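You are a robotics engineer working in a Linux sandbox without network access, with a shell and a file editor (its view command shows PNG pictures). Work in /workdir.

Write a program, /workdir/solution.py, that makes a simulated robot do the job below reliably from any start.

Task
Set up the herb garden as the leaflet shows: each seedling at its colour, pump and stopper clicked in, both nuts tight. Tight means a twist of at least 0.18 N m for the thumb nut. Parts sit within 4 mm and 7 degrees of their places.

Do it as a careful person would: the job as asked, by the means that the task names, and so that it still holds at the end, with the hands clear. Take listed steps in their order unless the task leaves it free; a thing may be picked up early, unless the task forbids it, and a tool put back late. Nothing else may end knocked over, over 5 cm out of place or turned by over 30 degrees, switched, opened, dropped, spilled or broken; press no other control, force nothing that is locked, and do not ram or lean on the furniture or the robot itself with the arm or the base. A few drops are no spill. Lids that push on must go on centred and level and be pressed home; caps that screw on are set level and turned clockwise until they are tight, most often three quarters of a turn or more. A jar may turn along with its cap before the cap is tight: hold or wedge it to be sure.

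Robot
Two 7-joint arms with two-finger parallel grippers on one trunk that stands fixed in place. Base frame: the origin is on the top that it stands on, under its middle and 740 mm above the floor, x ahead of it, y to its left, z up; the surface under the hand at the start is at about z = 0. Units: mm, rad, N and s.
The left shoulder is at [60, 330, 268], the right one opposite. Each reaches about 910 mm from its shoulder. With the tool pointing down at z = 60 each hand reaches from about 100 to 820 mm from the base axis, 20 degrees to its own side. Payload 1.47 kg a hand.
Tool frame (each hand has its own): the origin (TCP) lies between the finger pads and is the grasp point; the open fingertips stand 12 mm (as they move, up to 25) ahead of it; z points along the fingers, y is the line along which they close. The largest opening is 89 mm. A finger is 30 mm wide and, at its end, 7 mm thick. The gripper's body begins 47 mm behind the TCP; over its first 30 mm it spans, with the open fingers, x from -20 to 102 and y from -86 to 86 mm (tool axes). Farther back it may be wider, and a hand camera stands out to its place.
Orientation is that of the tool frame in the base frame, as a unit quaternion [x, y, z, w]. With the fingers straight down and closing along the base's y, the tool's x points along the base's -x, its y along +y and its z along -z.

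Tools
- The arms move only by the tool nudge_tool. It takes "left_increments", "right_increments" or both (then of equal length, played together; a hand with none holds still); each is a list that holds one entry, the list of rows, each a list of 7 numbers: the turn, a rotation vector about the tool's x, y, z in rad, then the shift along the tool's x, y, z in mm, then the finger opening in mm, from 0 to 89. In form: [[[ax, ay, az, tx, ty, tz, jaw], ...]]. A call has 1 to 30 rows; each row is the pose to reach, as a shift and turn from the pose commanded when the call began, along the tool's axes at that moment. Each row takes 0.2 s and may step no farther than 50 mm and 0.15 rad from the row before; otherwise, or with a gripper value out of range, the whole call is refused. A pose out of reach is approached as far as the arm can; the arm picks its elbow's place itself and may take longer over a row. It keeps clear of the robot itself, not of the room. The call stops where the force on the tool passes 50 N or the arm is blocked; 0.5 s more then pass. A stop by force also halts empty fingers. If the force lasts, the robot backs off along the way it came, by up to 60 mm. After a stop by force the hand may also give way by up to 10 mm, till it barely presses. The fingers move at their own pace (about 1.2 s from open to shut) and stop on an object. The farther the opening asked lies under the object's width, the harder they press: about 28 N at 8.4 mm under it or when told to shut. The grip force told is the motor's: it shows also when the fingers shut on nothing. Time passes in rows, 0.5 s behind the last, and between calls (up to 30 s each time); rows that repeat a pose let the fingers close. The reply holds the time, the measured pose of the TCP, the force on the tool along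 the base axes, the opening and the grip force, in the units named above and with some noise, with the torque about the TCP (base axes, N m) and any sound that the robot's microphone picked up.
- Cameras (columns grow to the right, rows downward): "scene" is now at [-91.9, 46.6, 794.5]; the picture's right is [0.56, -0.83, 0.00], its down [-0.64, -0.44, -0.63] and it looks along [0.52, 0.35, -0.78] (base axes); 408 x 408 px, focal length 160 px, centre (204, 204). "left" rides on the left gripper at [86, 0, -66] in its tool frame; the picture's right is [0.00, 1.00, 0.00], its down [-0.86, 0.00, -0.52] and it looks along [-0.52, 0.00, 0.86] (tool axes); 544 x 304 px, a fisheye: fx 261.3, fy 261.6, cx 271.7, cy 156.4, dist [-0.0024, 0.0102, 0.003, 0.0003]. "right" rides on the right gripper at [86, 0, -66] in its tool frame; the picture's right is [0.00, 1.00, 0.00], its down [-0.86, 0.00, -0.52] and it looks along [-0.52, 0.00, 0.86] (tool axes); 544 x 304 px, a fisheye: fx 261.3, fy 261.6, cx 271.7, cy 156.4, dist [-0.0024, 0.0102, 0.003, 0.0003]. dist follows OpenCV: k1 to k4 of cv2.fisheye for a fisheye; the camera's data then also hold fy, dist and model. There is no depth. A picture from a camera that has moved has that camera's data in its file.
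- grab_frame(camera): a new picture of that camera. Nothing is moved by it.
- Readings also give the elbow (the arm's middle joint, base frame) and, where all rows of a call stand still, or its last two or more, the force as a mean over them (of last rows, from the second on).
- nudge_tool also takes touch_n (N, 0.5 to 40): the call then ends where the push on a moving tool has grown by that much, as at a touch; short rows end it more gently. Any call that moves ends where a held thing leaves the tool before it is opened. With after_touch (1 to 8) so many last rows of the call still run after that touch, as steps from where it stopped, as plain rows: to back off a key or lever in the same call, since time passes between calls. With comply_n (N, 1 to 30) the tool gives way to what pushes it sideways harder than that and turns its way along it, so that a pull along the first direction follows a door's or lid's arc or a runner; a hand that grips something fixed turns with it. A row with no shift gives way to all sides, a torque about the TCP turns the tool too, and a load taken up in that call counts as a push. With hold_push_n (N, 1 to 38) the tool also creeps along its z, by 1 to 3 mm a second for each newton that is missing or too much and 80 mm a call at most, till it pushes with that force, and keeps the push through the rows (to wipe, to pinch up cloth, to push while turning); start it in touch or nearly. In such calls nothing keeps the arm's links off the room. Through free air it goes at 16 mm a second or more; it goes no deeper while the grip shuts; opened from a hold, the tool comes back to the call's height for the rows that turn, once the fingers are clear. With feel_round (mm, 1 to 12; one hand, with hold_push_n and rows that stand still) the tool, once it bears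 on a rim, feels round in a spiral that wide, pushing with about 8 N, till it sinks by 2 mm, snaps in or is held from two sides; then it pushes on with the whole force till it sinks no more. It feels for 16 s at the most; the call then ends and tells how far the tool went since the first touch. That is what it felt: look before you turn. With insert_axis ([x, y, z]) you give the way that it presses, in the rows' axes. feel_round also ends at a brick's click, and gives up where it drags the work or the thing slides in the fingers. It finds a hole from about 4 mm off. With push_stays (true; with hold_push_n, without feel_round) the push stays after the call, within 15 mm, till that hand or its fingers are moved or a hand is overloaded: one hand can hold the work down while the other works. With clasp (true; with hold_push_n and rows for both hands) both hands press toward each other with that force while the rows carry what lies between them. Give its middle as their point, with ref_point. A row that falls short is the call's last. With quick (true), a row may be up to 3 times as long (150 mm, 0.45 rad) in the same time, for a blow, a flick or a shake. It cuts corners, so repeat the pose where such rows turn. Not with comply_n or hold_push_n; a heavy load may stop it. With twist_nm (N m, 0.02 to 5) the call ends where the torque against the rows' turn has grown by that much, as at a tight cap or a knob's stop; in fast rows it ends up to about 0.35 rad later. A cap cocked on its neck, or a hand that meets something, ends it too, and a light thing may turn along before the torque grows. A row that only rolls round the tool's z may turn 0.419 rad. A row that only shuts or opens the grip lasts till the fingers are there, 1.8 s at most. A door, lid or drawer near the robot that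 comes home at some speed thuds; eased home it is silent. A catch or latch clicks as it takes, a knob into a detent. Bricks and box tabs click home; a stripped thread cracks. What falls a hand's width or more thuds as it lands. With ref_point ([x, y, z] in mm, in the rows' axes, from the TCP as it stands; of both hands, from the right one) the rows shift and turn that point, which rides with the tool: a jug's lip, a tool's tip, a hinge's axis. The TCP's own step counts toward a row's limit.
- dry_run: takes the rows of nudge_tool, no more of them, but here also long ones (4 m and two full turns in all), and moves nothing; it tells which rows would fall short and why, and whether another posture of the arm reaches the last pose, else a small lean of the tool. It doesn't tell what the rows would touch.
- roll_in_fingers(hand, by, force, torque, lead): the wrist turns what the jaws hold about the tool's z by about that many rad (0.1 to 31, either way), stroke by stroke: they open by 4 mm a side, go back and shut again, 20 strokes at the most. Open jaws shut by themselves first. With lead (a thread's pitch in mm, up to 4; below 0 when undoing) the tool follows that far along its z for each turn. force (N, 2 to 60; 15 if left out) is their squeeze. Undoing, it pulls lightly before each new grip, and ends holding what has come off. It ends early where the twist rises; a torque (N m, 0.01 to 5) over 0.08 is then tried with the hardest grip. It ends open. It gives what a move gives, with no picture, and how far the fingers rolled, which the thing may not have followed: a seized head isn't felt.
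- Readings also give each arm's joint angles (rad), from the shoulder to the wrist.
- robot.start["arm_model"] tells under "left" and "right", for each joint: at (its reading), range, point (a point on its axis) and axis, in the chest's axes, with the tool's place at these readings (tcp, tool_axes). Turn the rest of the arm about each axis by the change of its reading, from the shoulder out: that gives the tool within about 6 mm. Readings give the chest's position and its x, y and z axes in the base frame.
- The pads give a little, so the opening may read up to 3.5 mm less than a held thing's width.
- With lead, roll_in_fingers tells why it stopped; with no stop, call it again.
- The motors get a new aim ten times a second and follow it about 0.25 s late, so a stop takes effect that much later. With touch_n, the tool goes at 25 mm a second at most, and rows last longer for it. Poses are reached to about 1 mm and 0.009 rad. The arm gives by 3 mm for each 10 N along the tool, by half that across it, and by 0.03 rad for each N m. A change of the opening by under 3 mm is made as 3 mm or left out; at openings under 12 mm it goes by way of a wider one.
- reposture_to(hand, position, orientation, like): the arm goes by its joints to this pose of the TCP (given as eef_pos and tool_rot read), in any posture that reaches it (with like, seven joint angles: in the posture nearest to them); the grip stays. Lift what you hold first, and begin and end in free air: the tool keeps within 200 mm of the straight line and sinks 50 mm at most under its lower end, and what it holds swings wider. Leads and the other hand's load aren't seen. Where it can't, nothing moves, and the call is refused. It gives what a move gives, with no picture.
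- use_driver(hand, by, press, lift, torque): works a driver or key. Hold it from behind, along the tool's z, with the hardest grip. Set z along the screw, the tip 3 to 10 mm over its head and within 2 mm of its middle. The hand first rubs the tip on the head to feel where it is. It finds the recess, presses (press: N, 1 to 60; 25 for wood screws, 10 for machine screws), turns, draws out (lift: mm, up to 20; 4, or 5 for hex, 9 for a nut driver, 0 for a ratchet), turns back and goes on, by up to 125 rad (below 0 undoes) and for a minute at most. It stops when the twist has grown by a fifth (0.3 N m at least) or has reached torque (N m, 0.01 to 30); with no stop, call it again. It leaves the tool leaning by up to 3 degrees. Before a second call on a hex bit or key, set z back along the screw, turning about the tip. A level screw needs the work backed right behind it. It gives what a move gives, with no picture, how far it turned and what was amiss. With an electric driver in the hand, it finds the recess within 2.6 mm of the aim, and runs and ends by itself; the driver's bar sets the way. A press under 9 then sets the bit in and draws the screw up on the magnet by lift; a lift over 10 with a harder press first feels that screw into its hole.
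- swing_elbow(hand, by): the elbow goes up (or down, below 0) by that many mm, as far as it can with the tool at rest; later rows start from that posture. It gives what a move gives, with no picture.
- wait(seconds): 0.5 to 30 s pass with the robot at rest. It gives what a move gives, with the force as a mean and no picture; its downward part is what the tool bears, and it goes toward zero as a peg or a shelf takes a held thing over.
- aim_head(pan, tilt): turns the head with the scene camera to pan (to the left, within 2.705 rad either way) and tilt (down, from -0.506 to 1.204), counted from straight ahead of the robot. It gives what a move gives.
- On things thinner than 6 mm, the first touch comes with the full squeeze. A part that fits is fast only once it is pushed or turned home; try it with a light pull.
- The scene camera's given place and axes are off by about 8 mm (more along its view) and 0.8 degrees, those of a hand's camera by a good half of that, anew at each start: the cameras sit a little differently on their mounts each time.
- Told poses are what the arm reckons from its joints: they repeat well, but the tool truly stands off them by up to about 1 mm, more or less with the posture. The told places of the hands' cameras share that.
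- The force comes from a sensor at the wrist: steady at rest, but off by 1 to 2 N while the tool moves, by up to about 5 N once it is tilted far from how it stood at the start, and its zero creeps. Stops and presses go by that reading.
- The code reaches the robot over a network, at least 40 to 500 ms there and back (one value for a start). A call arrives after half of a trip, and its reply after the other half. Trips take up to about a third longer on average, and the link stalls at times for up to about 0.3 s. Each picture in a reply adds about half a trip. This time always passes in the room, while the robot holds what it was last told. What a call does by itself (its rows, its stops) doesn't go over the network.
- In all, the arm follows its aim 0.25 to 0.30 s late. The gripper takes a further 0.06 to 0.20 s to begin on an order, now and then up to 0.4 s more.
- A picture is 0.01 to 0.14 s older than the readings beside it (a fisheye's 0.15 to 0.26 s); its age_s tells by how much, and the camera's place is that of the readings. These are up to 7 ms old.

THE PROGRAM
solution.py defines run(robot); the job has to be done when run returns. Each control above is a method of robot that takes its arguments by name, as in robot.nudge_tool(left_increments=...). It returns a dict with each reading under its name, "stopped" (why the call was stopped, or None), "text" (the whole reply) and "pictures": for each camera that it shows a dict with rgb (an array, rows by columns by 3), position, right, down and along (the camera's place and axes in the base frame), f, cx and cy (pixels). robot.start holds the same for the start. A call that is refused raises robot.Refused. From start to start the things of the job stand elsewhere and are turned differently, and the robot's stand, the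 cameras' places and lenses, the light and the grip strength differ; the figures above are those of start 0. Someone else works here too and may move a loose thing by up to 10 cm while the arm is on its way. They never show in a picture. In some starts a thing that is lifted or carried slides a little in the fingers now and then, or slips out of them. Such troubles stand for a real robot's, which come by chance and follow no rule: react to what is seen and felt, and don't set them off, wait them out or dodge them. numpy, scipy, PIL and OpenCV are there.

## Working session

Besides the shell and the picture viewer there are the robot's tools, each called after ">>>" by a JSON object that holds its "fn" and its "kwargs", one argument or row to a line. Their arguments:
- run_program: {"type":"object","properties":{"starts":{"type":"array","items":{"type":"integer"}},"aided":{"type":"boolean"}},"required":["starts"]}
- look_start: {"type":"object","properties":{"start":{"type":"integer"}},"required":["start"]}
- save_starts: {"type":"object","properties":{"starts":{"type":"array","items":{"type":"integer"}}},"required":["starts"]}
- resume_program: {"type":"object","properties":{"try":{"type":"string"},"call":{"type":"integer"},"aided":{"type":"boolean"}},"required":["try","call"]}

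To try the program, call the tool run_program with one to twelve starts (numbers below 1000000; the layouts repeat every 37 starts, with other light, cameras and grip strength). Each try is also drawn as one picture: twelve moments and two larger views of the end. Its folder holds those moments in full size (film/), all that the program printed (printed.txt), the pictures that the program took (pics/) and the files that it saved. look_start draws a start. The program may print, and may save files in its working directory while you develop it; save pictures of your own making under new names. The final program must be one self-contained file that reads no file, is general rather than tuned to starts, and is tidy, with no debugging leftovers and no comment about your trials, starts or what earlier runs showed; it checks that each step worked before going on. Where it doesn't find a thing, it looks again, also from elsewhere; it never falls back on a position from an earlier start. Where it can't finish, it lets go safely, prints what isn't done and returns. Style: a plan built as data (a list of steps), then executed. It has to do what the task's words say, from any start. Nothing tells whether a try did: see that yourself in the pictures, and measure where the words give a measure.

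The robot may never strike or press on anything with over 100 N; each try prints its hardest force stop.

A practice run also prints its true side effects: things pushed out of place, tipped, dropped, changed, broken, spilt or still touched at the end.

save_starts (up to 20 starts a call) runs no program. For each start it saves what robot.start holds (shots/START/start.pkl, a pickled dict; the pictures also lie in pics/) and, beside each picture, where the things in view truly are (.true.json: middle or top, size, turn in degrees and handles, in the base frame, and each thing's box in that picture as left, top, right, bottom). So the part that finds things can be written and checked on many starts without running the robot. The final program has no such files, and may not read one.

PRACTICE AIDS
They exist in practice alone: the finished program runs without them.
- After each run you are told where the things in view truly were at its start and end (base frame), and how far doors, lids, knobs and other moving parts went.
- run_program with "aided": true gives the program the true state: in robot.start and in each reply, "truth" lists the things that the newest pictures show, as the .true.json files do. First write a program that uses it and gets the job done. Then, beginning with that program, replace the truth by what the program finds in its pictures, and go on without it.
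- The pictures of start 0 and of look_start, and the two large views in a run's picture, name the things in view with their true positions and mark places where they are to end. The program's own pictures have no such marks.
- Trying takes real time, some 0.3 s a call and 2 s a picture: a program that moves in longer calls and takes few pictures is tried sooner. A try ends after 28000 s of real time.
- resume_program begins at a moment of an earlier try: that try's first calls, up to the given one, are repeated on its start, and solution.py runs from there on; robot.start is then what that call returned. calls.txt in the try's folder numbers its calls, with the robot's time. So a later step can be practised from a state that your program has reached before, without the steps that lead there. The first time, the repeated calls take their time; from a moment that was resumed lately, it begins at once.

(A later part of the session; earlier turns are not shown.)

```bash
cd /workdir && ls -la . src tools dev runs | head -100 && cat src/a_geometry.py
```

```text
.:
total 48
drwxr-xr-x  9 agent agent 4096 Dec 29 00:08 .
drwxr-xr-x 22 root  root  4096 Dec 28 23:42 ..
drwxr-xr-x  2 agent agent 4096 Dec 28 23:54 dev
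drwxr-xr-x  2 agent agent 4096 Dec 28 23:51 pics
drwxr-xr-x  7 agent agent 4096 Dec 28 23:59 runs
drwxr-xr-x 39 agent agent 4096 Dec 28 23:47 shots
-rw-r--r--  1 agent agent 8430 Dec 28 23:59 solution.py
drwxr-xr-x  2 agent agent 4096 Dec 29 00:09 src
drwxr-xr-x  3 agent agent 4096 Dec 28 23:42 start0
drwxr-xr-x  2 agent agent 4096 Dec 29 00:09 tools

dev:
total 15540
drwxr-xr-x 2 agent agent     4096 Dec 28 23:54 .
drwxr-xr-x 9 agent agent     4096 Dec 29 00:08 ..
-rw-r--r-- 1 agent agent     2066 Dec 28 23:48 base0.py
-rw-r--r-- 1 agent agent     4748 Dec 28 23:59 kin0.py
-rw-r--r-- 1 agent agent 15890603 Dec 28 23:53 views006.pkl

runs:
total 28
drwxr-xr-x 7 agent agent 4096 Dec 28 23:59 .
drwxr-xr-x 9 agent agent 4096 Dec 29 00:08 ..
drwxr-xr-x 3 agent agent 4096 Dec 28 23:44 002_start1
drwxr-xr-x 4 agent agent 4096 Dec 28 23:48 005_start3
drwxr-xr-x 4 agent agent 4096 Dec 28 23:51 006_start3
drwxr-xr-x 4 agent agent 4096 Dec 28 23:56 007_start3
drwxr-xr-x 4 agent agent 4096 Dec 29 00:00 008_start3

src:
total 32
drwxr-xr-x 2 agent agent 4096 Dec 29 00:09 .
drwxr-xr-x 9 agent agent 4096 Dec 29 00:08 ..
-rw-r--r-- 1 agent agent 6016 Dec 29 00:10 a_geometry.py
-rw-r--r-- 1 agent agent 3475 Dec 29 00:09 b_models.py
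-rw-r--r-- 1 agent agent 9646 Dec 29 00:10 c_vision.py

tools:
total 32
drwxr-xr-x 2 agent agent 4096 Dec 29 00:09 .
drwxr-xr-x 9 agent agent 4096 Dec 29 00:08 ..
-rw-r--r-- 1 agent agent 2160 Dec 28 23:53 ba.py
-rw-r--r-- 1 agent agent  216 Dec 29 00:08 build.py
-rw-r--r-- 1 agent agent 2035 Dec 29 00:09 dev.py
-rw-r--r-- 1 agent agent 2392 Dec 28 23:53 geo.py
-rw-r--r-- 1 agent agent  610 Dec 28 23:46 lay.py
-rw-r--r-- 1 agent agent  697 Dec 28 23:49 mont.py
"""Assembles the indoor herb garden in the order of its leaflet.

The hand cameras find every part by matching a model of it to their pictures.
Each part is picked up, checked in the fingers, set in its place and checked again.
Lengths are in mm, angles in rad and forces in N; a pose is a 4 x 4 matrix.
"""
from dataclasses import dataclass, field

import cv2
import numpy as np
from scipy import ndimage
from scipy.spatial.transform import Rotation

DEG = np.pi / 180
UP = np.array([0.0, 0.0, 1.0])


# ---------------------------------------------------------------- geometry

def pose_of(point=(0, 0, 0), rotation=None):
    pose = np.eye(4)
    pose[:3, 3] = point
    if rotation is not None:
        pose[:3, :3] = rotation
    return pose


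def shift(x=0.0, y=0.0, z=0.0):
    return pose_of((x, y, z))


def spin(x=0.0, y=0.0, z=0.0):
    return pose_of(rotation=Rotation.from_rotvec([x, y, z]).as_matrix())


def standing(point, yaw=0.0):
    return pose_of(point) @ spin(z=yaw)


def inverse(pose):
    return pose_of(-pose[:3, :3].T @ pose[:3, 3], pose[:3, :3].T)


def carry(pose, points):
    return np.asarray(points, float) @ pose[:3, :3].T + pose[:3, 3]


def raised(pose, height):
    return shift(z=height) @ pose


def origin(pose):
    return pose[:3, 3].copy()


def heading(pose):
    return np.arctan2(pose[1, 0], pose[0, 0])


def lean(pose):
    return np.arccos(np.clip(pose[2, 2], -1, 1))


def turn_between(a, b):
    """The rotation vector from pose a to pose b, in a's axes."""
    return Rotation.from_matrix(a[:3, :3].T @ b[:3, :3]).as_rotvec()


def displaced(pose, step):
    """The pose after a shift step[:3] and a turn step[3:] in its own axes."""
    return pose @ pose_of(step[:3], Rotation.from_rotvec(step[3:6]).as_matrix())


def norm(vectors):
    return np.linalg.norm(vectors, axis=-1)


def unit(vectors):
    return vectors / np.maximum(norm(vectors), 1e-9)[..., None]


def wrap(angle):
    return (angle + np.pi) % (2 * np.pi) - np.pi


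def tool_down(point, yaw, pitch=0.0):
    """A tool pose whose camera faces along yaw; pitch swings the fingers the same way."""
    return standing(point, yaw) @ spin(y=np.pi - pitch)


class Piece:
    """A convex prism or cone: the unit from which models, obstacles and the gripper are made.

    tone names its colour; a hollow piece is an opening in the solid piece listed before it.
    """

    def __init__(self, outline, low, high, tone=None, taper=1.0, hollow=False, drawn=True, pose=None):
        outline = np.asarray(outline, float)
        middle, count = outline.mean(0), len(outline)
        bottom = np.c_[middle + (outline - middle) * taper, np.full(count, low)]
        top = np.c_[outline, np.full(count, high)]
        if pose is not None:
            bottom, top = carry(pose, bottom), carry(pose, top)
        after = np.roll(np.arange(count), -1)
        axis = UP if pose is None else pose[:3, 2]
        self.normals = np.vstack([unit(np.cross(top[after] - top, top - bottom)), -axis, axis])
        self.offsets = np.sum(self.normals * np.vstack([top, bottom[0], top[0]]), 1)
        sides = np.arange(count)
        self.starts = np.vstack([top, bottom[after], bottom[after]])
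        self.ends = np.vstack([top[after], bottom, top[after]])
        self.faces = np.vstack([np.c_[np.full(count, count + 1), sides],
                                np.c_[np.full(count, count), sides], np.c_[sides, after]])
        self.corners = np.vstack([bottom, top])
        self.tone, self.hollow, self.drawn, self.count = tone, hollow, drawn and tone is not None, count

    def distance(self, points):
        """A lower bound on the distance of points from the piece, negative inside."""
        return (points @ self.normals.T - self.offsets).max(-1)

    def crossing(self, eye, rays):
        """Where the lines eye + t * ray enter and leave the piece."""
        room = self.offsets - self.normals @ eye
        speed = rays @ self.normals.T
        time = room / np.where(np.abs(speed) < 1e-9, 1e-9, speed)
        return np.where(speed < -1e-9, time, -np.inf).max(-1), np.where(speed >= -1e-9, time, np.inf).min(-1)

    def outline(self, eye, spacing):
        """Points on the silhouette seen from eye, and the silhouette's direction at each."""
        facing = self.normals @ eye > self.offsets
        if self.hollow:
            facing[:self.count] = ~facing[:self.count]
        first, second = facing[self.faces[:, 0]], facing[self.faces[:, 1]]
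        chosen = first != second
        if self.hollow:
            chosen[2 * self.count:] = False
        starts, runs = self.starts[chosen], (self.ends - self.starts)[chosen]
        sense = np.where(first[chosen] != self.hollow, 1.0, -1.0)
        lengths = norm(runs)
        reach = np.cumsum(lengths)
        if not len(reach):
            return np.zeros((0, 3)), np.zeros((0, 3))
        along = np.arange(spacing / 2, reach[-1], spacing)
        index = np.searchsorted(reach, along)
        share = 1 - (reach[index] - along) / lengths[index]
        return starts[index] + runs[index] * share[:, None], unit(runs[index]) * sense[index, None]


def block(xs, ys, zs, tone=None, corner=0.0, **options):
    (x0, x1), (y0, y1) = sorted(xs), sorted(ys)
    outline = []
    for k, (x, y) in enumerate([(x1 - corner, y1 - corner), (x0 + corner, y1 - corner),
                                (x0 + corner, y0 + corner), (x1 - corner, y0 + corner)]):
        for angle in (k + np.linspace(0, 1, 4 if corner else 1)) * np.pi / 2:
            outline.append((x + corner * np.cos(angle), y + corner * np.sin(angle)))
    return Piece(outline, *sorted(zs), tone, **options)


def cone(radius, zs, tone=None, foot=None, at=(0, 0), **options):
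    count = 32 if radius > 8 else 16
    angles = np.arange(count) * 2 * np.pi / count
    outline = np.c_[np.cos(angles), np.sin(angles)] * radius * (1 + 3 / count ** 2) + at
    return Piece(outline, *zs, tone, taper=(foot or radius) / radius, **options)


def around(size):
    return -size / 2, size / 2
```

```bash
cd /workdir && cat src/b_models.py && cat src/c_vision.py
```

```text
# ---------------------------------------------------------------- the kit

TONES = {
    "wood": (128, 96, 66), "white": (190, 186, 176), "grey": (84, 84, 84), "black": (28, 28, 28),
    "green": (62, 112, 60), "yellow": (150, 122, 30), "blue": (48, 78, 130), "purple": (84, 52, 98),
    "red": (150, 48, 40), "soil": (44, 32, 26), "steel": (120, 118, 114),
}

HERBS = {"basil": "green", "thyme": "yellow", "mint": "blue", "sage": "purple"}
HOLES = {"basil": (-98.0, 2.0), "thyme": (-40.0, 2.0), "mint": (18.0, 2.0), "sage": (76.0, 2.0)}
RING_X, TANK_FLOOR, LEDGE, TANK_RIM = 120.0, 4.0, 58.0, 70.0
SOCKET_X, SOCKET_FLOOR, SOCKET_TOP = 164.0, 6.0, 60.0
DECK_THICK, FIN_Y, FIN_THICK, FIN_TOP, STOPPER_X = 4.0, 43.0, 10.0, 24.0, 122.0
POST_WIDE, POST_SHOULDER, POST_TOP, POST_GAP = 16.0, 190.0, 218.0, 64.0
LAMP_THICK = 16.0


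def tank_model():
    pieces = [block(around(300), around(114), (0, TANK_RIM), "white", corner=8),
              block(around(294), around(108), (TANK_FLOOR, TANK_RIM), corner=5, hollow=True),
              cone(20.5, (TANK_FLOOR, 12), "green", at=(RING_X, 0)),
              cone(17.6, (TANK_FLOOR, 12), "green", at=(RING_X, 0), hollow=True)]
    return pieces + [block((side * 150, side * 178), around(28), (0, SOCKET_TOP), "white") for side in (1, -1)]


def deck_model():
    top = (DECK_THICK, DECK_THICK + 0.2)
    pieces = [block(around(290), around(106), (0, DECK_THICK), "grey"),
              block(around(140), FIN_Y + np.array(around(FIN_THICK)), (DECK_THICK, FIN_TOP), "grey"),
              cone(9, (0, DECK_THICK), "grey", at=(STOPPER_X, 0), hollow=True)]
    for herb, (x, y) in HOLES.items():
        pieces += [cone(20, (0, DECK_THICK), "grey", at=(x, y), hollow=True),
                   block((x - 24, x + 24), (-48, -28), top, HERBS[herb])]
    return pieces


def lamp_model():
    pieces = [block(around(360), around(46), (0, LAMP_THICK), "white"),
              block(around(260), around(22), (LAMP_THICK, LAMP_THICK + 0.5), "green")]
    return pieces + [cone(3.7, (LAMP_THICK, LAMP_THICK + 0.1), "black", at=(side * SOCKET_X, 0)) for side in (1, -1)]


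def seedling_model(tone):
    return [cone(16.4, (36, 62), tone, foot=15.6), cone(14.6, (0, 36), "soil", foot=11.5), cone(13, (66, 86))]


MODELS = {
    "tank": tank_model(),
    "deck": deck_model(),
    "lamp": lamp_model(),
    "pump": [cone(17, (0, 36), "black"), cone(4.8, (36, 46), "green")],
    "stopper": [cone(13, (9, 12), "red"), block(around(22), around(7), (12, 26), "red"), cone(8, (0, 9), "red", foot=6)],
    "basket": [cone(23.2, (39, 51), "black"), cone(19, (0, 39), "black", foot=14.5)],
    "post": [block(around(POST_WIDE), around(POST_WIDE), (0, POST_SHOULDER), "steel"),
             cone(3, (POST_SHOULDER, POST_TOP), "steel")],
    "nut": [cone(13.2, (0, 19), "green")],
    **{herb: seedling_model(tone) for herb, tone in HERBS.items()},
}


def finger_tips(opening):
    """How far the fingertips stand ahead of the TCP."""
    return 12 + 13 * np.sqrt(max(0.0, 1 - (opening / 89) ** 2))


def finger_pieces(opening):
    tip, inner = finger_tips(opening), opening / 2
    pieces = []
    for side in (1, -1):
        pieces += [block((-16.5, 16.5), (side * (inner - 0.5), side * (inner + 8.5)), (tip - 22, tip + 1)),
                   block((-17, 17), (side * (inner - 0.5), side * (inner + 14)), (tip - 64, tip - 18)),
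                   block((-17, 17), (side * (inner - 2), side * (inner + 24)), (tip - 70, tip - 34))]
    return pieces
# ---------------------------------------------------------------- pictures

class View:
    """A picture with its camera's pose. Colours are scaled so that the table has its nominal tone."""

    def __init__(self, picture, tool=None, opening=None, mount=None, gains=1.0):
        axes = np.array([picture["right"], picture["down"], picture["along"]]).T
        self.told = pose_of(picture["position"], Rotation.from_matrix(axes).as_matrix())
        self.mount = np.zeros(6) if mount is None else mount
        self.focal = np.array([picture["f"], picture.get("fy", picture["f"])])
        self.centre = np.array([picture["cx"], picture["cy"]])
        self.dist = np.array(picture["dist"]) if picture.get("model") == "fisheye" else None
        self.rgb = picture["rgb"].astype(np.float32) * np.float32(gains)
        self.size = np.array(self.rgb.shape[1::-1])
        self.tool = tool
        self.screens = [] if tool is None else [(finger_pieces(opening), tool)]

    @property
    def pose(self):
        return displaced(self.told, self.mount)

    def project(self, points, pose=None):
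        local = carry(inverse(self.pose if pose is None else pose), points)
        if self.dist is None:
            scale = 1 / np.maximum(local[..., 2], 1e-3)
        else:
            radius = np.maximum(np.hypot(local[..., 0], local[..., 1]), 1e-9)
            angle = np.arctan2(radius, local[..., 2])
            scale = angle * np.polyval([*self.dist[::-1], 1], angle * angle) / radius
        return self.centre + self.focal * local[..., :2] * scale[..., None]

    def rays(self, pixels):
        flat = (np.asarray(pixels, float) - self.centre) / self.focal
        radius = np.maximum(norm(flat), 1e-9)
        angle = np.arctan(radius) if self.dist is None else radius
        for _ in range(0 if self.dist is None else 5):
            angle = radius / np.polyval([*self.dist[::-1], 1], angle * angle)
        local = np.concatenate([flat * (np.sin(angle) / radius)[..., None], np.cos(angle)[..., None]], -1)
        return local @ self.pose[:3, :3].T

    def onto(self, pixels, height):
        """Where the rays through pixels meet a level plane."""
        rays, eye = self.rays(pixels), origin(self.pose)
        return eye + rays * ((height - eye[2]) / np.minimum(rays[..., 2], -1e-3))[..., None]

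    def holds(self, pixels, border=3):
        inside = np.all((pixels > border) & (pixels < self.size - 1 - border), -1)
        return inside if self.dist is None else inside & (norm(pixels - self.centre) < 272 - border)

    def sample(self, pixels, image=None):
        image = self.rgb if image is None else image
        flat = np.float32(pixels).reshape(-1, 2)
        padded = np.zeros((-(-len(flat) // 1024) * 1024 or 1024, 2), np.float32)
        padded[:len(flat)] = flat
        values = cv2.remap(image, padded.reshape(-1, 1024, 2), None, cv2.INTER_LINEAR)
        return values.reshape(len(padded), -1)[:len(flat)].reshape(np.shape(pixels)[:-1] + image.shape[2:])


def first_hits(pieces, eye, rays):
    """For each line eye + t * ray: the least t at which it meets the model, and the piece met."""
    nearest, which = np.full(len(rays), np.inf), np.full(len(rays), -1)
    holes = []
    for index, piece in reversed(list(enumerate(pieces))):
        enter, leave = piece.crossing(eye, rays)
        if piece.hollow:
            holes.append((enter, leave))
            continue
        for hole_enter, hole_leave in holes:
            enter = np.where((hole_enter <= enter + 1e-6) & (enter < hole_leave), hole_leave, enter)
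        met = (enter < leave - 1e-6) & (leave > 0) & (enter < nearest)
        nearest[met], which[met], holes = enter[met], index, []
    return nearest, which


def contrast(inside, outside):
    """Colour weights that answer to the inside tone but hardly to shadows on the outside one."""
    inside, outside = np.array(TONES[inside], float), np.array(TONES[outside], float)
    hue = inside - unit(outside) * (inside @ unit(outside))
    return unit(hue if norm(hue) > 20 else hue + 0.15 * (inside - outside))


@dataclass
class Edges:
    """Points on a model's visible outlines (model frame), their directions and colour weights."""
    points: np.ndarray
    runs: np.ndarray
    weights: np.ndarray
    piece: np.ndarray

    def seen(self, view, pose):
        """The points' pixels and the outlines' outward normals in the picture."""
        pixels = view.project(carry(pose, self.points))
        run = unit(view.project(carry(pose, self.points + self.runs * 0.5)) - pixels)
        return pixels, np.stack([-run[..., 1], run[..., 0]], -1)


def visible_edges(pieces, pose, view, screens=(), behind="wood", spacing=2.5):
    eye = carry(inverse(pose), origin(view.pose))
    found = []
    for index, piece in enumerate(pieces):
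        if piece.drawn:
            step = max(norm(piece.corners.mean(0) - eye) / view.focal[0] * spacing, np.ptp(piece.corners) / 60)
            points, runs = piece.outline(eye, step)
            found.append((points, runs, np.full(len(points), index)))
    points, runs, owner = (np.concatenate(column) for column in zip(*found))
    rays = points - eye
    outward = unit(np.cross(rays, runs)) * norm(rays)[:, None] / view.focal[0]
    _, inside = first_hits(pieces, eye, rays - outward * 0.5)
    near, outside = first_hits(pieces, eye, rays + outward * 1.2)
    names = [piece.tone for piece in pieces] + [behind]
    keep = view.holds(view.project(carry(pose, points)), 5) & (near > 0.97) & (inside >= 0)
    keep &= np.array([names[i] == names[k] and names[o] not in (None, names[k]) for i, o, k in zip(inside, outside, owner)], bool)
    for others, place in [*view.screens, *screens]:
        local = inverse(place) @ pose
        for side in (-2, 2):
            keep &= first_hits(others, carry(local, eye), (rays + outward * side) @ local[:3, :3].T)[0] > 1
    weights = [contrast(names[k], names[o]) for k, o in zip(owner[keep], outside[keep])]
    return Edges(points[keep], runs[keep], np.reshape(weights, (-1, 3)), owner[keep])


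def find_edges(view, edges, pose, span):
    """Searches across each predicted edge: the pixel found, its normal and how much to trust it."""
    pixels, normals = edges.seen(view, pose)
    steps = np.arange(-span - 1.5, span + 1.6, 0.5)
    sideways = np.stack([normals[:, 1], -normals[:, 0]], -1)
    line = pixels[:, None] + steps[:, None] * normals[:, None]
    colours = sum(view.sample(line + sideways[:, None] * k) for k in (-1, 0, 1)) / 3
    signal = np.einsum("nsc,nc->ns", colours, edges.weights)
    drop = ndimage.gaussian_filter1d(signal[:, :-4] - signal[:, 4:], 1.0, axis=1, mode="nearest")
    steps = steps[2:-2]
    before, middle, after = drop[:, :-2], drop[:, 1:-1], drop[:, 2:]
    peaks = np.where((middle >= before) & (middle > after), middle, 0)
    best = np.argmax(peaks * np.exp(-0.5 * (steps[1:-1] / span) ** 2), 1)
    rows = np.arange(len(best))
    a, b, c = before[rows, best], middle[rows, best], after[rows, best]
    offset = steps[1:-1][best] + np.clip(0.25 * (a - c) / np.minimum(a - 2 * b + c, -1e-6), -0.25, 0.25)
    strength = np.maximum(peaks[rows, best], 0) / (np.sqrt(colours.mean((1, 2)) + 20) * 0.6)
    return pixels + offset[:, None] * normals, normals, strength ** 2 / (1 + strength ** 2)


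@dataclass
class Fit:
    pose: np.ndarray
    quality: float
    count: int
    spread: np.ndarray


def fit_model(pieces, pose, views, freedom, spans=(6, 4, 2.5, 2), screens=(), behind="wood", calibrate=None):
    """Moves a model till its outlines lie on the pictures' edges.

    freedom is how far it may be off along and about its own axes (0: not at all).
    With calibrate, likewise for the camera, the views' common mount is corrected too.
    """
    prior = np.concatenate([freedom, np.zeros(6) if calibrate is None else calibrate])
    free = np.flatnonzero(prior)
    state = np.concatenate([np.zeros(6), views[0].mount])
    start = pose
    for span in spans:
        pose = displaced(start, state[:6])
        matches = []
        for view in views:
            edges = visible_edges(pieces, pose, view, screens, behind)
            if len(edges.points):
                matches.append((view, edges.points, *find_edges(view, edges, pose, span)))
        if sum(len(match[1]) for match in matches) < 8:
            return Fit(pose, 0.0, 0, np.array(freedom, float))
        trust = np.concatenate([match[4] for match in matches])

        def misses(values):
            moved = displaced(start, values[:6])
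            return np.concatenate([
                np.sum((view.project(carry(moved, points), None if calibrate is None else displaced(view.told, values[6:]))
                        - found) * normals, 1) for view, points, found, normals, _ in matches])

        miss = misses(state)
        slopes = np.stack([(misses(state + np.eye(12)[k] * prior[k] * 0.01) - miss) * 100 for k in free], 1)
        step = np.zeros(len(free))
        for width in np.geomspace(span, max(span / 4, 0.6), 6):
            weight = trust / (1 + ((miss + slopes @ step) / width) ** 2) ** 2
            information = slopes.T @ (slopes * weight[:, None]) + np.eye(len(free))
            step = -np.linalg.solve(information, slopes.T @ (weight * miss) + state[free] / prior[free])
        state[free] += step * prior[free]
        miss = miss + slopes @ step
        if calibrate is not None:
            views[0].mount[:] = state[6:]
    spread = np.zeros(12)
    spread[free] = np.sqrt(np.diag(np.linalg.inv(information))) * prior[free]
    return Fit(displaced(start, state[:6]), float(np.mean(trust * np.exp(-0.5 * miss ** 2))), len(miss), spread[:6])
```

```bash
cd /workdir && cat dev/base0.py dev/kin0.py tools/dev.py tools/build.py; cat /tmp/t.py
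```

```text
import numpy as np, cv2, json, pickle, time
from scipy.spatial.transform import Rotation as Rot
CAM=np.array([86.,0,-66])
def down(yaw=0,pitch=0):
    """yaw 0: camera looks to +x. pitch: fingers tilt toward the look direction"""
    return Rot.from_euler('z',yaw).as_matrix()@Rot.from_euler('y',-pitch).as_matrix()@np.diag([-1.,1,-1])
class Bot:
    def __init__(s,robot):
        s.r=robot; s.st=dict(robot.start); s.jaw={h:s.st[h+'_gripper_width'] for h in('left','right')}; s.n=0
    def upd(s,rep):
        s.st.update(rep); s.last=rep; return rep
    def pos(s,h): return np.array(s.st[h+'_eef_pos'],float)
    def R(s,h): return Rot.from_quat(s.st[h+'_tool_rot']).as_matrix()
    def rows(s,h,p,R=None,jaw=None,step=40,astep=0.12):
        p0,R0=s.pos(h),s.R(h)
        R=R0 if R is None else R
        if jaw is not None: s.jaw[h]=jaw
        d=R0.T@(np.array(p,float)-p0); a=Rot.from_matrix(R0.T@R).as_rotvec()
        n=int(max(1,np.ceil(np.linalg.norm(d)/step),np.ceil(np.linalg.norm(a)/astep)))
        return [[*map(float,a*i/n),*map(float,d*i/n),float(min(89,s.jaw[h]))] for i in range(1,n+1)]
    def go(s,h,p,R=None,jaw=None,step=40,hold=0,**kw):
        while True:
            rows=s.rows(h,p,R,jaw,step); rows+=[rows[-1]]*hold
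            rep=s.upd(s.r.nudge_tool(**{h+'_increments':[rows[:30]]},**kw))
            if rep['stopped']: print('STOP',h,rep['stopped'])
            if len(rows)<=30 or rep['stopped']: return rep
    def look(s,h,target,dist,yaw=0,pitch=0,name=None,ang=0.546):
        R=down(yaw,pitch); al=R@np.array([-np.sin(ang),0,np.cos(ang)])
        p=np.array(target)-al*dist-R@CAM
        rep=s.go(h,p,R,hold=2); print(name,'want',p.round(1),'at',s.pos(h),s.st[h+'_joint angles'])
        return s.snap(h,name)
    def snap(s,c,name=None):
        rep=s.upd(s.r.grab_frame(camera=c)); p=rep['pictures'][c]; s.n+=1
        if name:
            cv2.imwrite(f'v_{name}.png',p['rgb'][...,::-1]); json.dump({k:(v.tolist() if hasattr(v,'tolist') else v) for k,v in p.items() if k!='rgb'},open(f'v_{name}.json','w'))
        return p
def turn_about(axis, angle):
    x, y, z = axis
    k = np.array([[0, -z, y], [z, 0, -x], [-y, x, 0.]])
    a = np.asarray(angle)[..., None, None]
    return np.eye(3) + np.sin(a) * k + (1 - np.cos(a)) * (k @ k)

class Chain:
    def __init__(self, start, side):
        m = start['arm_model'][side]
        axes = np.array(start['chest axes']).T
        origin = np.array(start['chest position'])
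        self.axis = np.array(m['axis']) @ axes.T
        self.axis /= np.linalg.norm(self.axis, axis=1)[:, None]
        self.point = np.array(m['point']) @ axes.T + origin
        self.tcp = axes @ m['tcp'] + origin
        self.tool = Rot.from_matrix(axes @ np.array(m['tool_axes']).T).as_matrix()
        self.low, self.high = np.array(m['range']).T
        R, t = self.links(-np.array(m['at'])[None])
        self.axis = np.einsum('jab,jb->ja', R[0], self.axis)
        self.point = np.einsum('jab,jb->ja', R[0], self.point) + t[0]
        self.tcp = R[0, 6] @ self.tcp + t[0, 6]
        self.tool = R[0, 6] @ self.tool
        self.sign = np.sign(self.axis[0, 2])
    def links(self, q):
        R, t = np.tile(np.eye(3), (len(q), 1, 1)), np.zeros((len(q), 3))
        Rs, ts = [], []
        for j in range(7):
            r = turn_about(self.axis[j], q[:, j])
            t = t + np.einsum('nab,nb->na', R, self.point[j] - r @ self.point[j])
            R = R @ r
            Rs.append(R); ts.append(t)
        return np.stack(Rs, 1), np.stack(ts, 1)
    def pose(self, q):
        R, t = self.links(np.atleast_2d(q))
        return R[:, 6] @ self.tcp + t[:, 6], R[:, 6] @ self.tool
    def solve(self, p, Rt, q, rounds=25):
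        q = np.array(np.atleast_2d(q), float); free=[0,1,3,4,5,6]
        for _ in range(rounds):
            R, t = self.links(q)
            tcp = R[:, 6] @ self.tcp + t[:, 6]
            err = np.hstack([(p - tcp) / 300, Rot.from_matrix(Rt @ (R[:, 6] @ self.tool).transpose(0, 2, 1)).as_rotvec()])
            size = np.linalg.norm(err, axis=1)
            if size.max() < 1e-4: break
            ax = np.einsum('njab,jb->nja', R, self.axis)
            pt = np.einsum('njab,jb->nja', R, self.point) + t
            J = np.concatenate([np.cross(ax, tcp[:, None] - pt) / 300, ax], 2)[:, free]
            step = np.linalg.solve(J @ J.transpose(0, 2, 1) + 1e-4 * np.eye(6), J @ err[..., None])[..., 0]
            q[:, free] += step / np.maximum(1, np.abs(step).max(1) / 0.5)[:, None]
        q[:,6]=(q[:,6]+np.pi)%(2*np.pi)-np.pi
        return q, (size < 1e-3) & np.all((q > self.low + 0.02) & (q < self.high - 0.02), 1)
    def guess(self,p,Rt,j3=0):
        d=np.asarray(p)-self.point[0]; b=np.arctan2(d[1],d[0])
        yaw=np.arctan2(Rt[1,1],Rt[0,1])-np.pi/2
        return np.array([self.sign*b-j3,0,j3,2.0,0,1.2,self.sign*(b-yaw+np.pi)])
class Bot2(Bot):
    def __init__(s,robot):
        super().__init__(robot); s.ch={h:Chain(robot.start,h) for h in('left','right')}
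    def jump(s,h,p,R,j3=0):
        c=s.ch[h]; p=np.array(p,float); q,ok=c.solve(p,R,c.guess(p,R,j3)); t=s.st['time_s']; q0=np.array(s.st[h+'_joint angles'])
        try: rep=s.upd(s.r.reposture_to(hand=h,position=p.tolist(),orientation=Rot.from_matrix(R).as_quat().tolist(),like=q[0].tolist()))
        except s.r.Refused as e: print('REFUSED',h,p,q.round(2),ok,e); return False
        print('jump',h,p.round(0),ok,'q',q[0].round(2),'got',np.round(s.st[h+'_joint angles'],2),'dq',np.abs(q[0]-q0).max().round(2),'err',(s.pos(h)-p).round(1),'dt',round(s.st['time_s']-t,1),rep['stopped'])
        return True
    def jlook(s,h,target,dist,yaw=0,pitch=0,name=None,ang=0.546):
        R=down(yaw,pitch); al=R@np.array([-np.sin(ang),0,np.cos(ang)])
        p=np.array(target)-al*dist-R@CAM
        s.jump(h,p,R); return s.snap(h,name)
    def grip(s,h,w,hold=0):
        return s.go(h,s.pos(h),None,w,hold=hold)
np.set_printoptions(suppress=True,precision=3,linewidth=200)
D=np.radians
def show(b,h,tag):
    s=b.st; extra={k:v for k,v in b.last.items() if k not in('text','truth','pictures','stopped','time_s') and not k.startswith(('left_','right_','chest','head','left j','right j'))}
    print(f"{tag}: t={s['time_s']} p={b.pos(h)} F={s[h+'_contact_force']} M={s[h+'_moment']} w={s[h+'_gripper_width']} g={s[h+'_grip_force']} stop={b.last['stopped']} {extra}")
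def truth(b,name):
    for t in b.st['truth']:
        if name in t['name']: print('   truth',t['name'],t['centre'],t['yaw'],t['tilt'],t['foot_top_z'])
def tip(w): return 12+13*np.sqrt(max(0,1-(w/89)**2))
TY=D(120.3); TC=np.array([240.5,78.05,0])
def T(x,y,z): return TC+[x*np.cos(TY)-y*np.sin(TY),x*np.sin(TY)+y*np.cos(TY),z]
def press(b,h,f,n=10,**kw):
    return b.upd(b.r.nudge_tool(**{h+'_increments':[[[0,0,0,0,0,0,b.jaw[h]]]*n]},hold_push_n=f,**kw))
Z=np.array([0,0,1.])
import glob,sys,pickle,json,os
for _f in sorted(glob.glob('/workdir/src/*.py')): exec(compile(open(_f).read(),_f,'exec'))
np.set_printoptions(suppress=True,precision=2,linewidth=200)
CAM_AT=None
def loadpic(path):
    p=json.load(open(path[:-4]+'.json')); p['rgb']=cv2.imread(path)[...,::-1].copy(); return p
def mount_of():
    return pose_of((86,0,-66),np.array([[0,1,0],[-0.8559,0,-0.5171],[-0.5171,0,0.8559]]).T)
def loadview(path,mount,opening=89):
    p=loadpic(path); v=View(p,mount=mount); v.tool=v.told@inverse(mount_of()); v.screens=[(finger_pieces(opening),v.tool)]; return v
def draw(view,items,scale=3,crop=True,gamma=0.7,screens=(),behind='wood',pad=15):
    im=cv2.resize((255*(np.clip(view.rgb,0,255)/255)**gamma).astype(np.uint8)[...,::-1],None,fx=scale,fy=scale,interpolation=cv2.INTER_CUBIC); allp=[]
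    for pieces,pose in items:
        e=visible_edges(pieces,pose,view,screens,behind)
        if not len(e.points): continue
        px,n=e.seen(view,pose); f,_,t=find_edges(view,e,pose,2); allp.append(px)
        for a,b,w in zip(px,f,t):
            good=w*np.exp(-.5*norm(a-b)**2)>0.4
            cv2.circle(im,tuple(np.int32((a+0.5)*scale*16-8)),16,(255,255,0) if good else (0,0,255),-1,cv2.LINE_AA,4)
    if crop and allp:
        a=np.vstack(allp); lo=np.maximum(a.min(0)-pad,0)*scale; hi=(a.max(0)+pad)*scale
        im=im[int(lo[1]):int(hi[1]),int(lo[0]):int(hi[0])]
    return im
def sheet(ims,path='/workdir/pics/m.png',W=1800):
    rows=[];cur=[];w=0
    for im in ims:
        im=im[:,:W]
        if w+im.shape[1]>W: rows.append(cur);cur=[];w=0
        cur.append(im);w+=im.shape[1]+2
    rows.append(cur); out=[]
    for r in rows:
        H=max(i.shape[0] for i in r); x=np.hstack([np.pad(i,((0,H-i.shape[0]+2),(0,2),(0,0))) for i in r]); out.append(np.pad(x,((0,0),(0,max(0,W+4-x.shape[1])),(0,0)))[:,:W+4])
    cv2.imwrite(path,np.vstack(out))
def say(n,f): print(n,origin(f.pose),'yaw %.2f lean %.2f q %.2f n %d'%(heading(f.pose)/DEG,lean(f.pose)/DEG,f.quality,f.count),f.spread*[1,1,1,57,57,57])
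import glob,sys
src='\n\n'.join(open(f).read().rstrip('\n')+'\n' for f in sorted(glob.glob('/workdir/src/*.py')))
for extra in sys.argv[1:]: src+='\n\n'+open(extra).read()
open('/workdir/solution.py','w').write(src)
exec(open('/workdir/tools/dev.py').read())
from scipy.optimize import minimize
d='runs/006_start3/v_'
mL=np.array([3.06,2.16,-0.37,*np.radians([0.01,0.09,-0.32])]); mR=np.array([0.2,-1.34,-2.65,*np.radians([-0.18,-0.26,0.16])])
def tune(name,mk,x0,pose,names,m,fr,cal=None):
    vs=[loadview(d+k+'.png',m) for k in names.split()]; keys=list(x0); x=np.array([x0[k] for k in keys],float)
    for it in range(4):
        f=fit_model(mk(**dict(zip(keys,x))),pose,vs,fr,spans=(4,2.5,2),calibrate=cal); pose=f.pose
        for i,k in enumerate(keys):
            best=[]; ds=np.array([-2,-1,-.5,0,.5,1,2])*(1 if it<2 else .5)
            for dd in ds:
                y=x.copy(); y[i]+=dd; P=mk(**dict(zip(keys,y))); q=[]
                for v in vs:
                    e=visible_edges(P,pose,v)
                    if len(e.points):
                        px,n=e.seen(v,pose); fo,_,t=find_edges(v,e,pose,2.5); q.append(t*np.exp(-.5*np.sum((fo-px)*n,1)**2/0.8**2))
                best.append(np.concatenate(q).mean())
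            x[i]+=ds[np.argmax(best)]
    print(name,dict(zip(keys,x.round(2).tolist()))); say(name,f); return [draw(v,[(mk(**dict(zip(keys,x))),pose)],2) for v in vs[:2]]
def tank(L,W,c,rx,ro,ri,rh,sw,st):
    return [block(around(L),around(W),(69.5,70),'white',corner=c),block(around(294),around(108),(69,70),corner=5,hollow=True),
      block(around(L),around(W),(0,69.5),'wood',corner=c,drawn=False),block(around(294),around(108),(4,70),corner=5,hollow=True),block(around(294),around(108),(0,4.1),'white',drawn=False),
      cone(ro,(4,rh),'green',at=(rx,0)),cone(ri,(4,rh),'green',at=(rx,0),hollow=True)]+[p for s in(1,-1) for p in(block((s*150,s*178),around(sw),(st-.5,st),'white'),block((s*150,s*178),around(sw),(0,st-.5),'wood',drawn=False))]
ims=tune('tank',tank,dict(L=300,W=114,c=8,rx=120,ro=20.5,ri=17.6,rh=12,sw=28,st=60),standing((241,78,0),120.3*DEG),'tank_b2 tank_a3 tank_all tank_a tank_b tank_b3 tank_a2 lamp_all',mL,[10,10,0,0,0,.05],[5,5,5,.01,.01,.01]); print(mL[:3],mL[3:]/DEG)
def deck(t,x0,pitch,hy,hr,sx,sy,sr,lw,l0,l1,fl,f0,f1):
    P=[block(around(290),around(106),(0,t),'grey'),cone(sr,(0,t),'grey',at=(sx,sy),hollow=True)]+[cone(hr,(0,t),'grey',at=(x0+pitch*i,hy),hollow=True) for i in range(4)]
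    return P+[block(around(fl),(f0,f1),(t,24),'grey')]+[block((x0+pitch*i-lw/2,x0+pitch*i+lw/2),(l0,l1),(t,t+.2),c) for i,c in enumerate(HERBS.values())]
ims+=tune('deck',deck,dict(t=4,x0=-98,pitch=58,hy=2,hr=20,sx=122,sy=0,sr=9,lw=48,l0=-48,l1=-28,fl=140,f0=38,f1=48),standing((346,347,14),.6*DEG),'deck_2 post_2 deck_1 deck_3 deck_4 deck_5 post_3 lamp_all',mL,[10,10,0,0,0,.05])
def lamp(sl,sw,hx,hr,sh,W):
    return [block(around(360),around(W),(15.5,16),'white'),block(around(360),around(W),(0,15.5),'wood',drawn=False),block(around(sl),around(sw),(16,16+sh),'green')]+[cone(hr,(16,16.1),'black',at=(s*hx,0)) for s in(1,-1)]
ims+=tune('lamp',lamp,dict(sl=260,sw=22,hx=164,hr=3.7,sh=2.5,W=46),standing((434,89,14),-90.3*DEG),'lamp_a lamp_all lamp_b lamp_b2 deck_3',mL,[10,10,0,0,0,.05])
P=[10,10,0,0,0,0]
ims+=tune('seed',lambda a,b,z0,z1,c,e:[cone(a,(z0,z1),'purple',foot=b),cone(c,(0,z0),'soil',foot=e),cone(13,(68,86))],dict(a=16.4,b=15.6,z0=38,z1=62,c=14.6,e=11.5),standing((293,-256,0)),'pump_2 sage_1 rack_1 rack_2 pump_1 sage_2',mR,P)
ims+=tune('basket',lambda a,z0,c,e:[cone(a,(z0,51),'black'),cone(c,(0,z0),'black',foot=e)],dict(a=23.2,z0=39,c=19,e=14.5),standing((394,-470,0)),'bask_1 bask_2 rack_2 sage_2',mR,P)
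ims+=tune('stopper',lambda a,z0,z1,l,w:[cone(a,(z0,z1),'red'),block(around(l),around(w),(z1,26),'red'),cone(8,(0,z0),'red',foot=6)],dict(a=13,z0=9,z1=12,l=22,w=7),standing((358,-212.5,0),76*DEG),'nut_1 pump_2 nut_2 stop_1 lamp_b'.replace(' lamp_b',''),mR,[10,10,0,0,0,.2])
sheet(ims)
```

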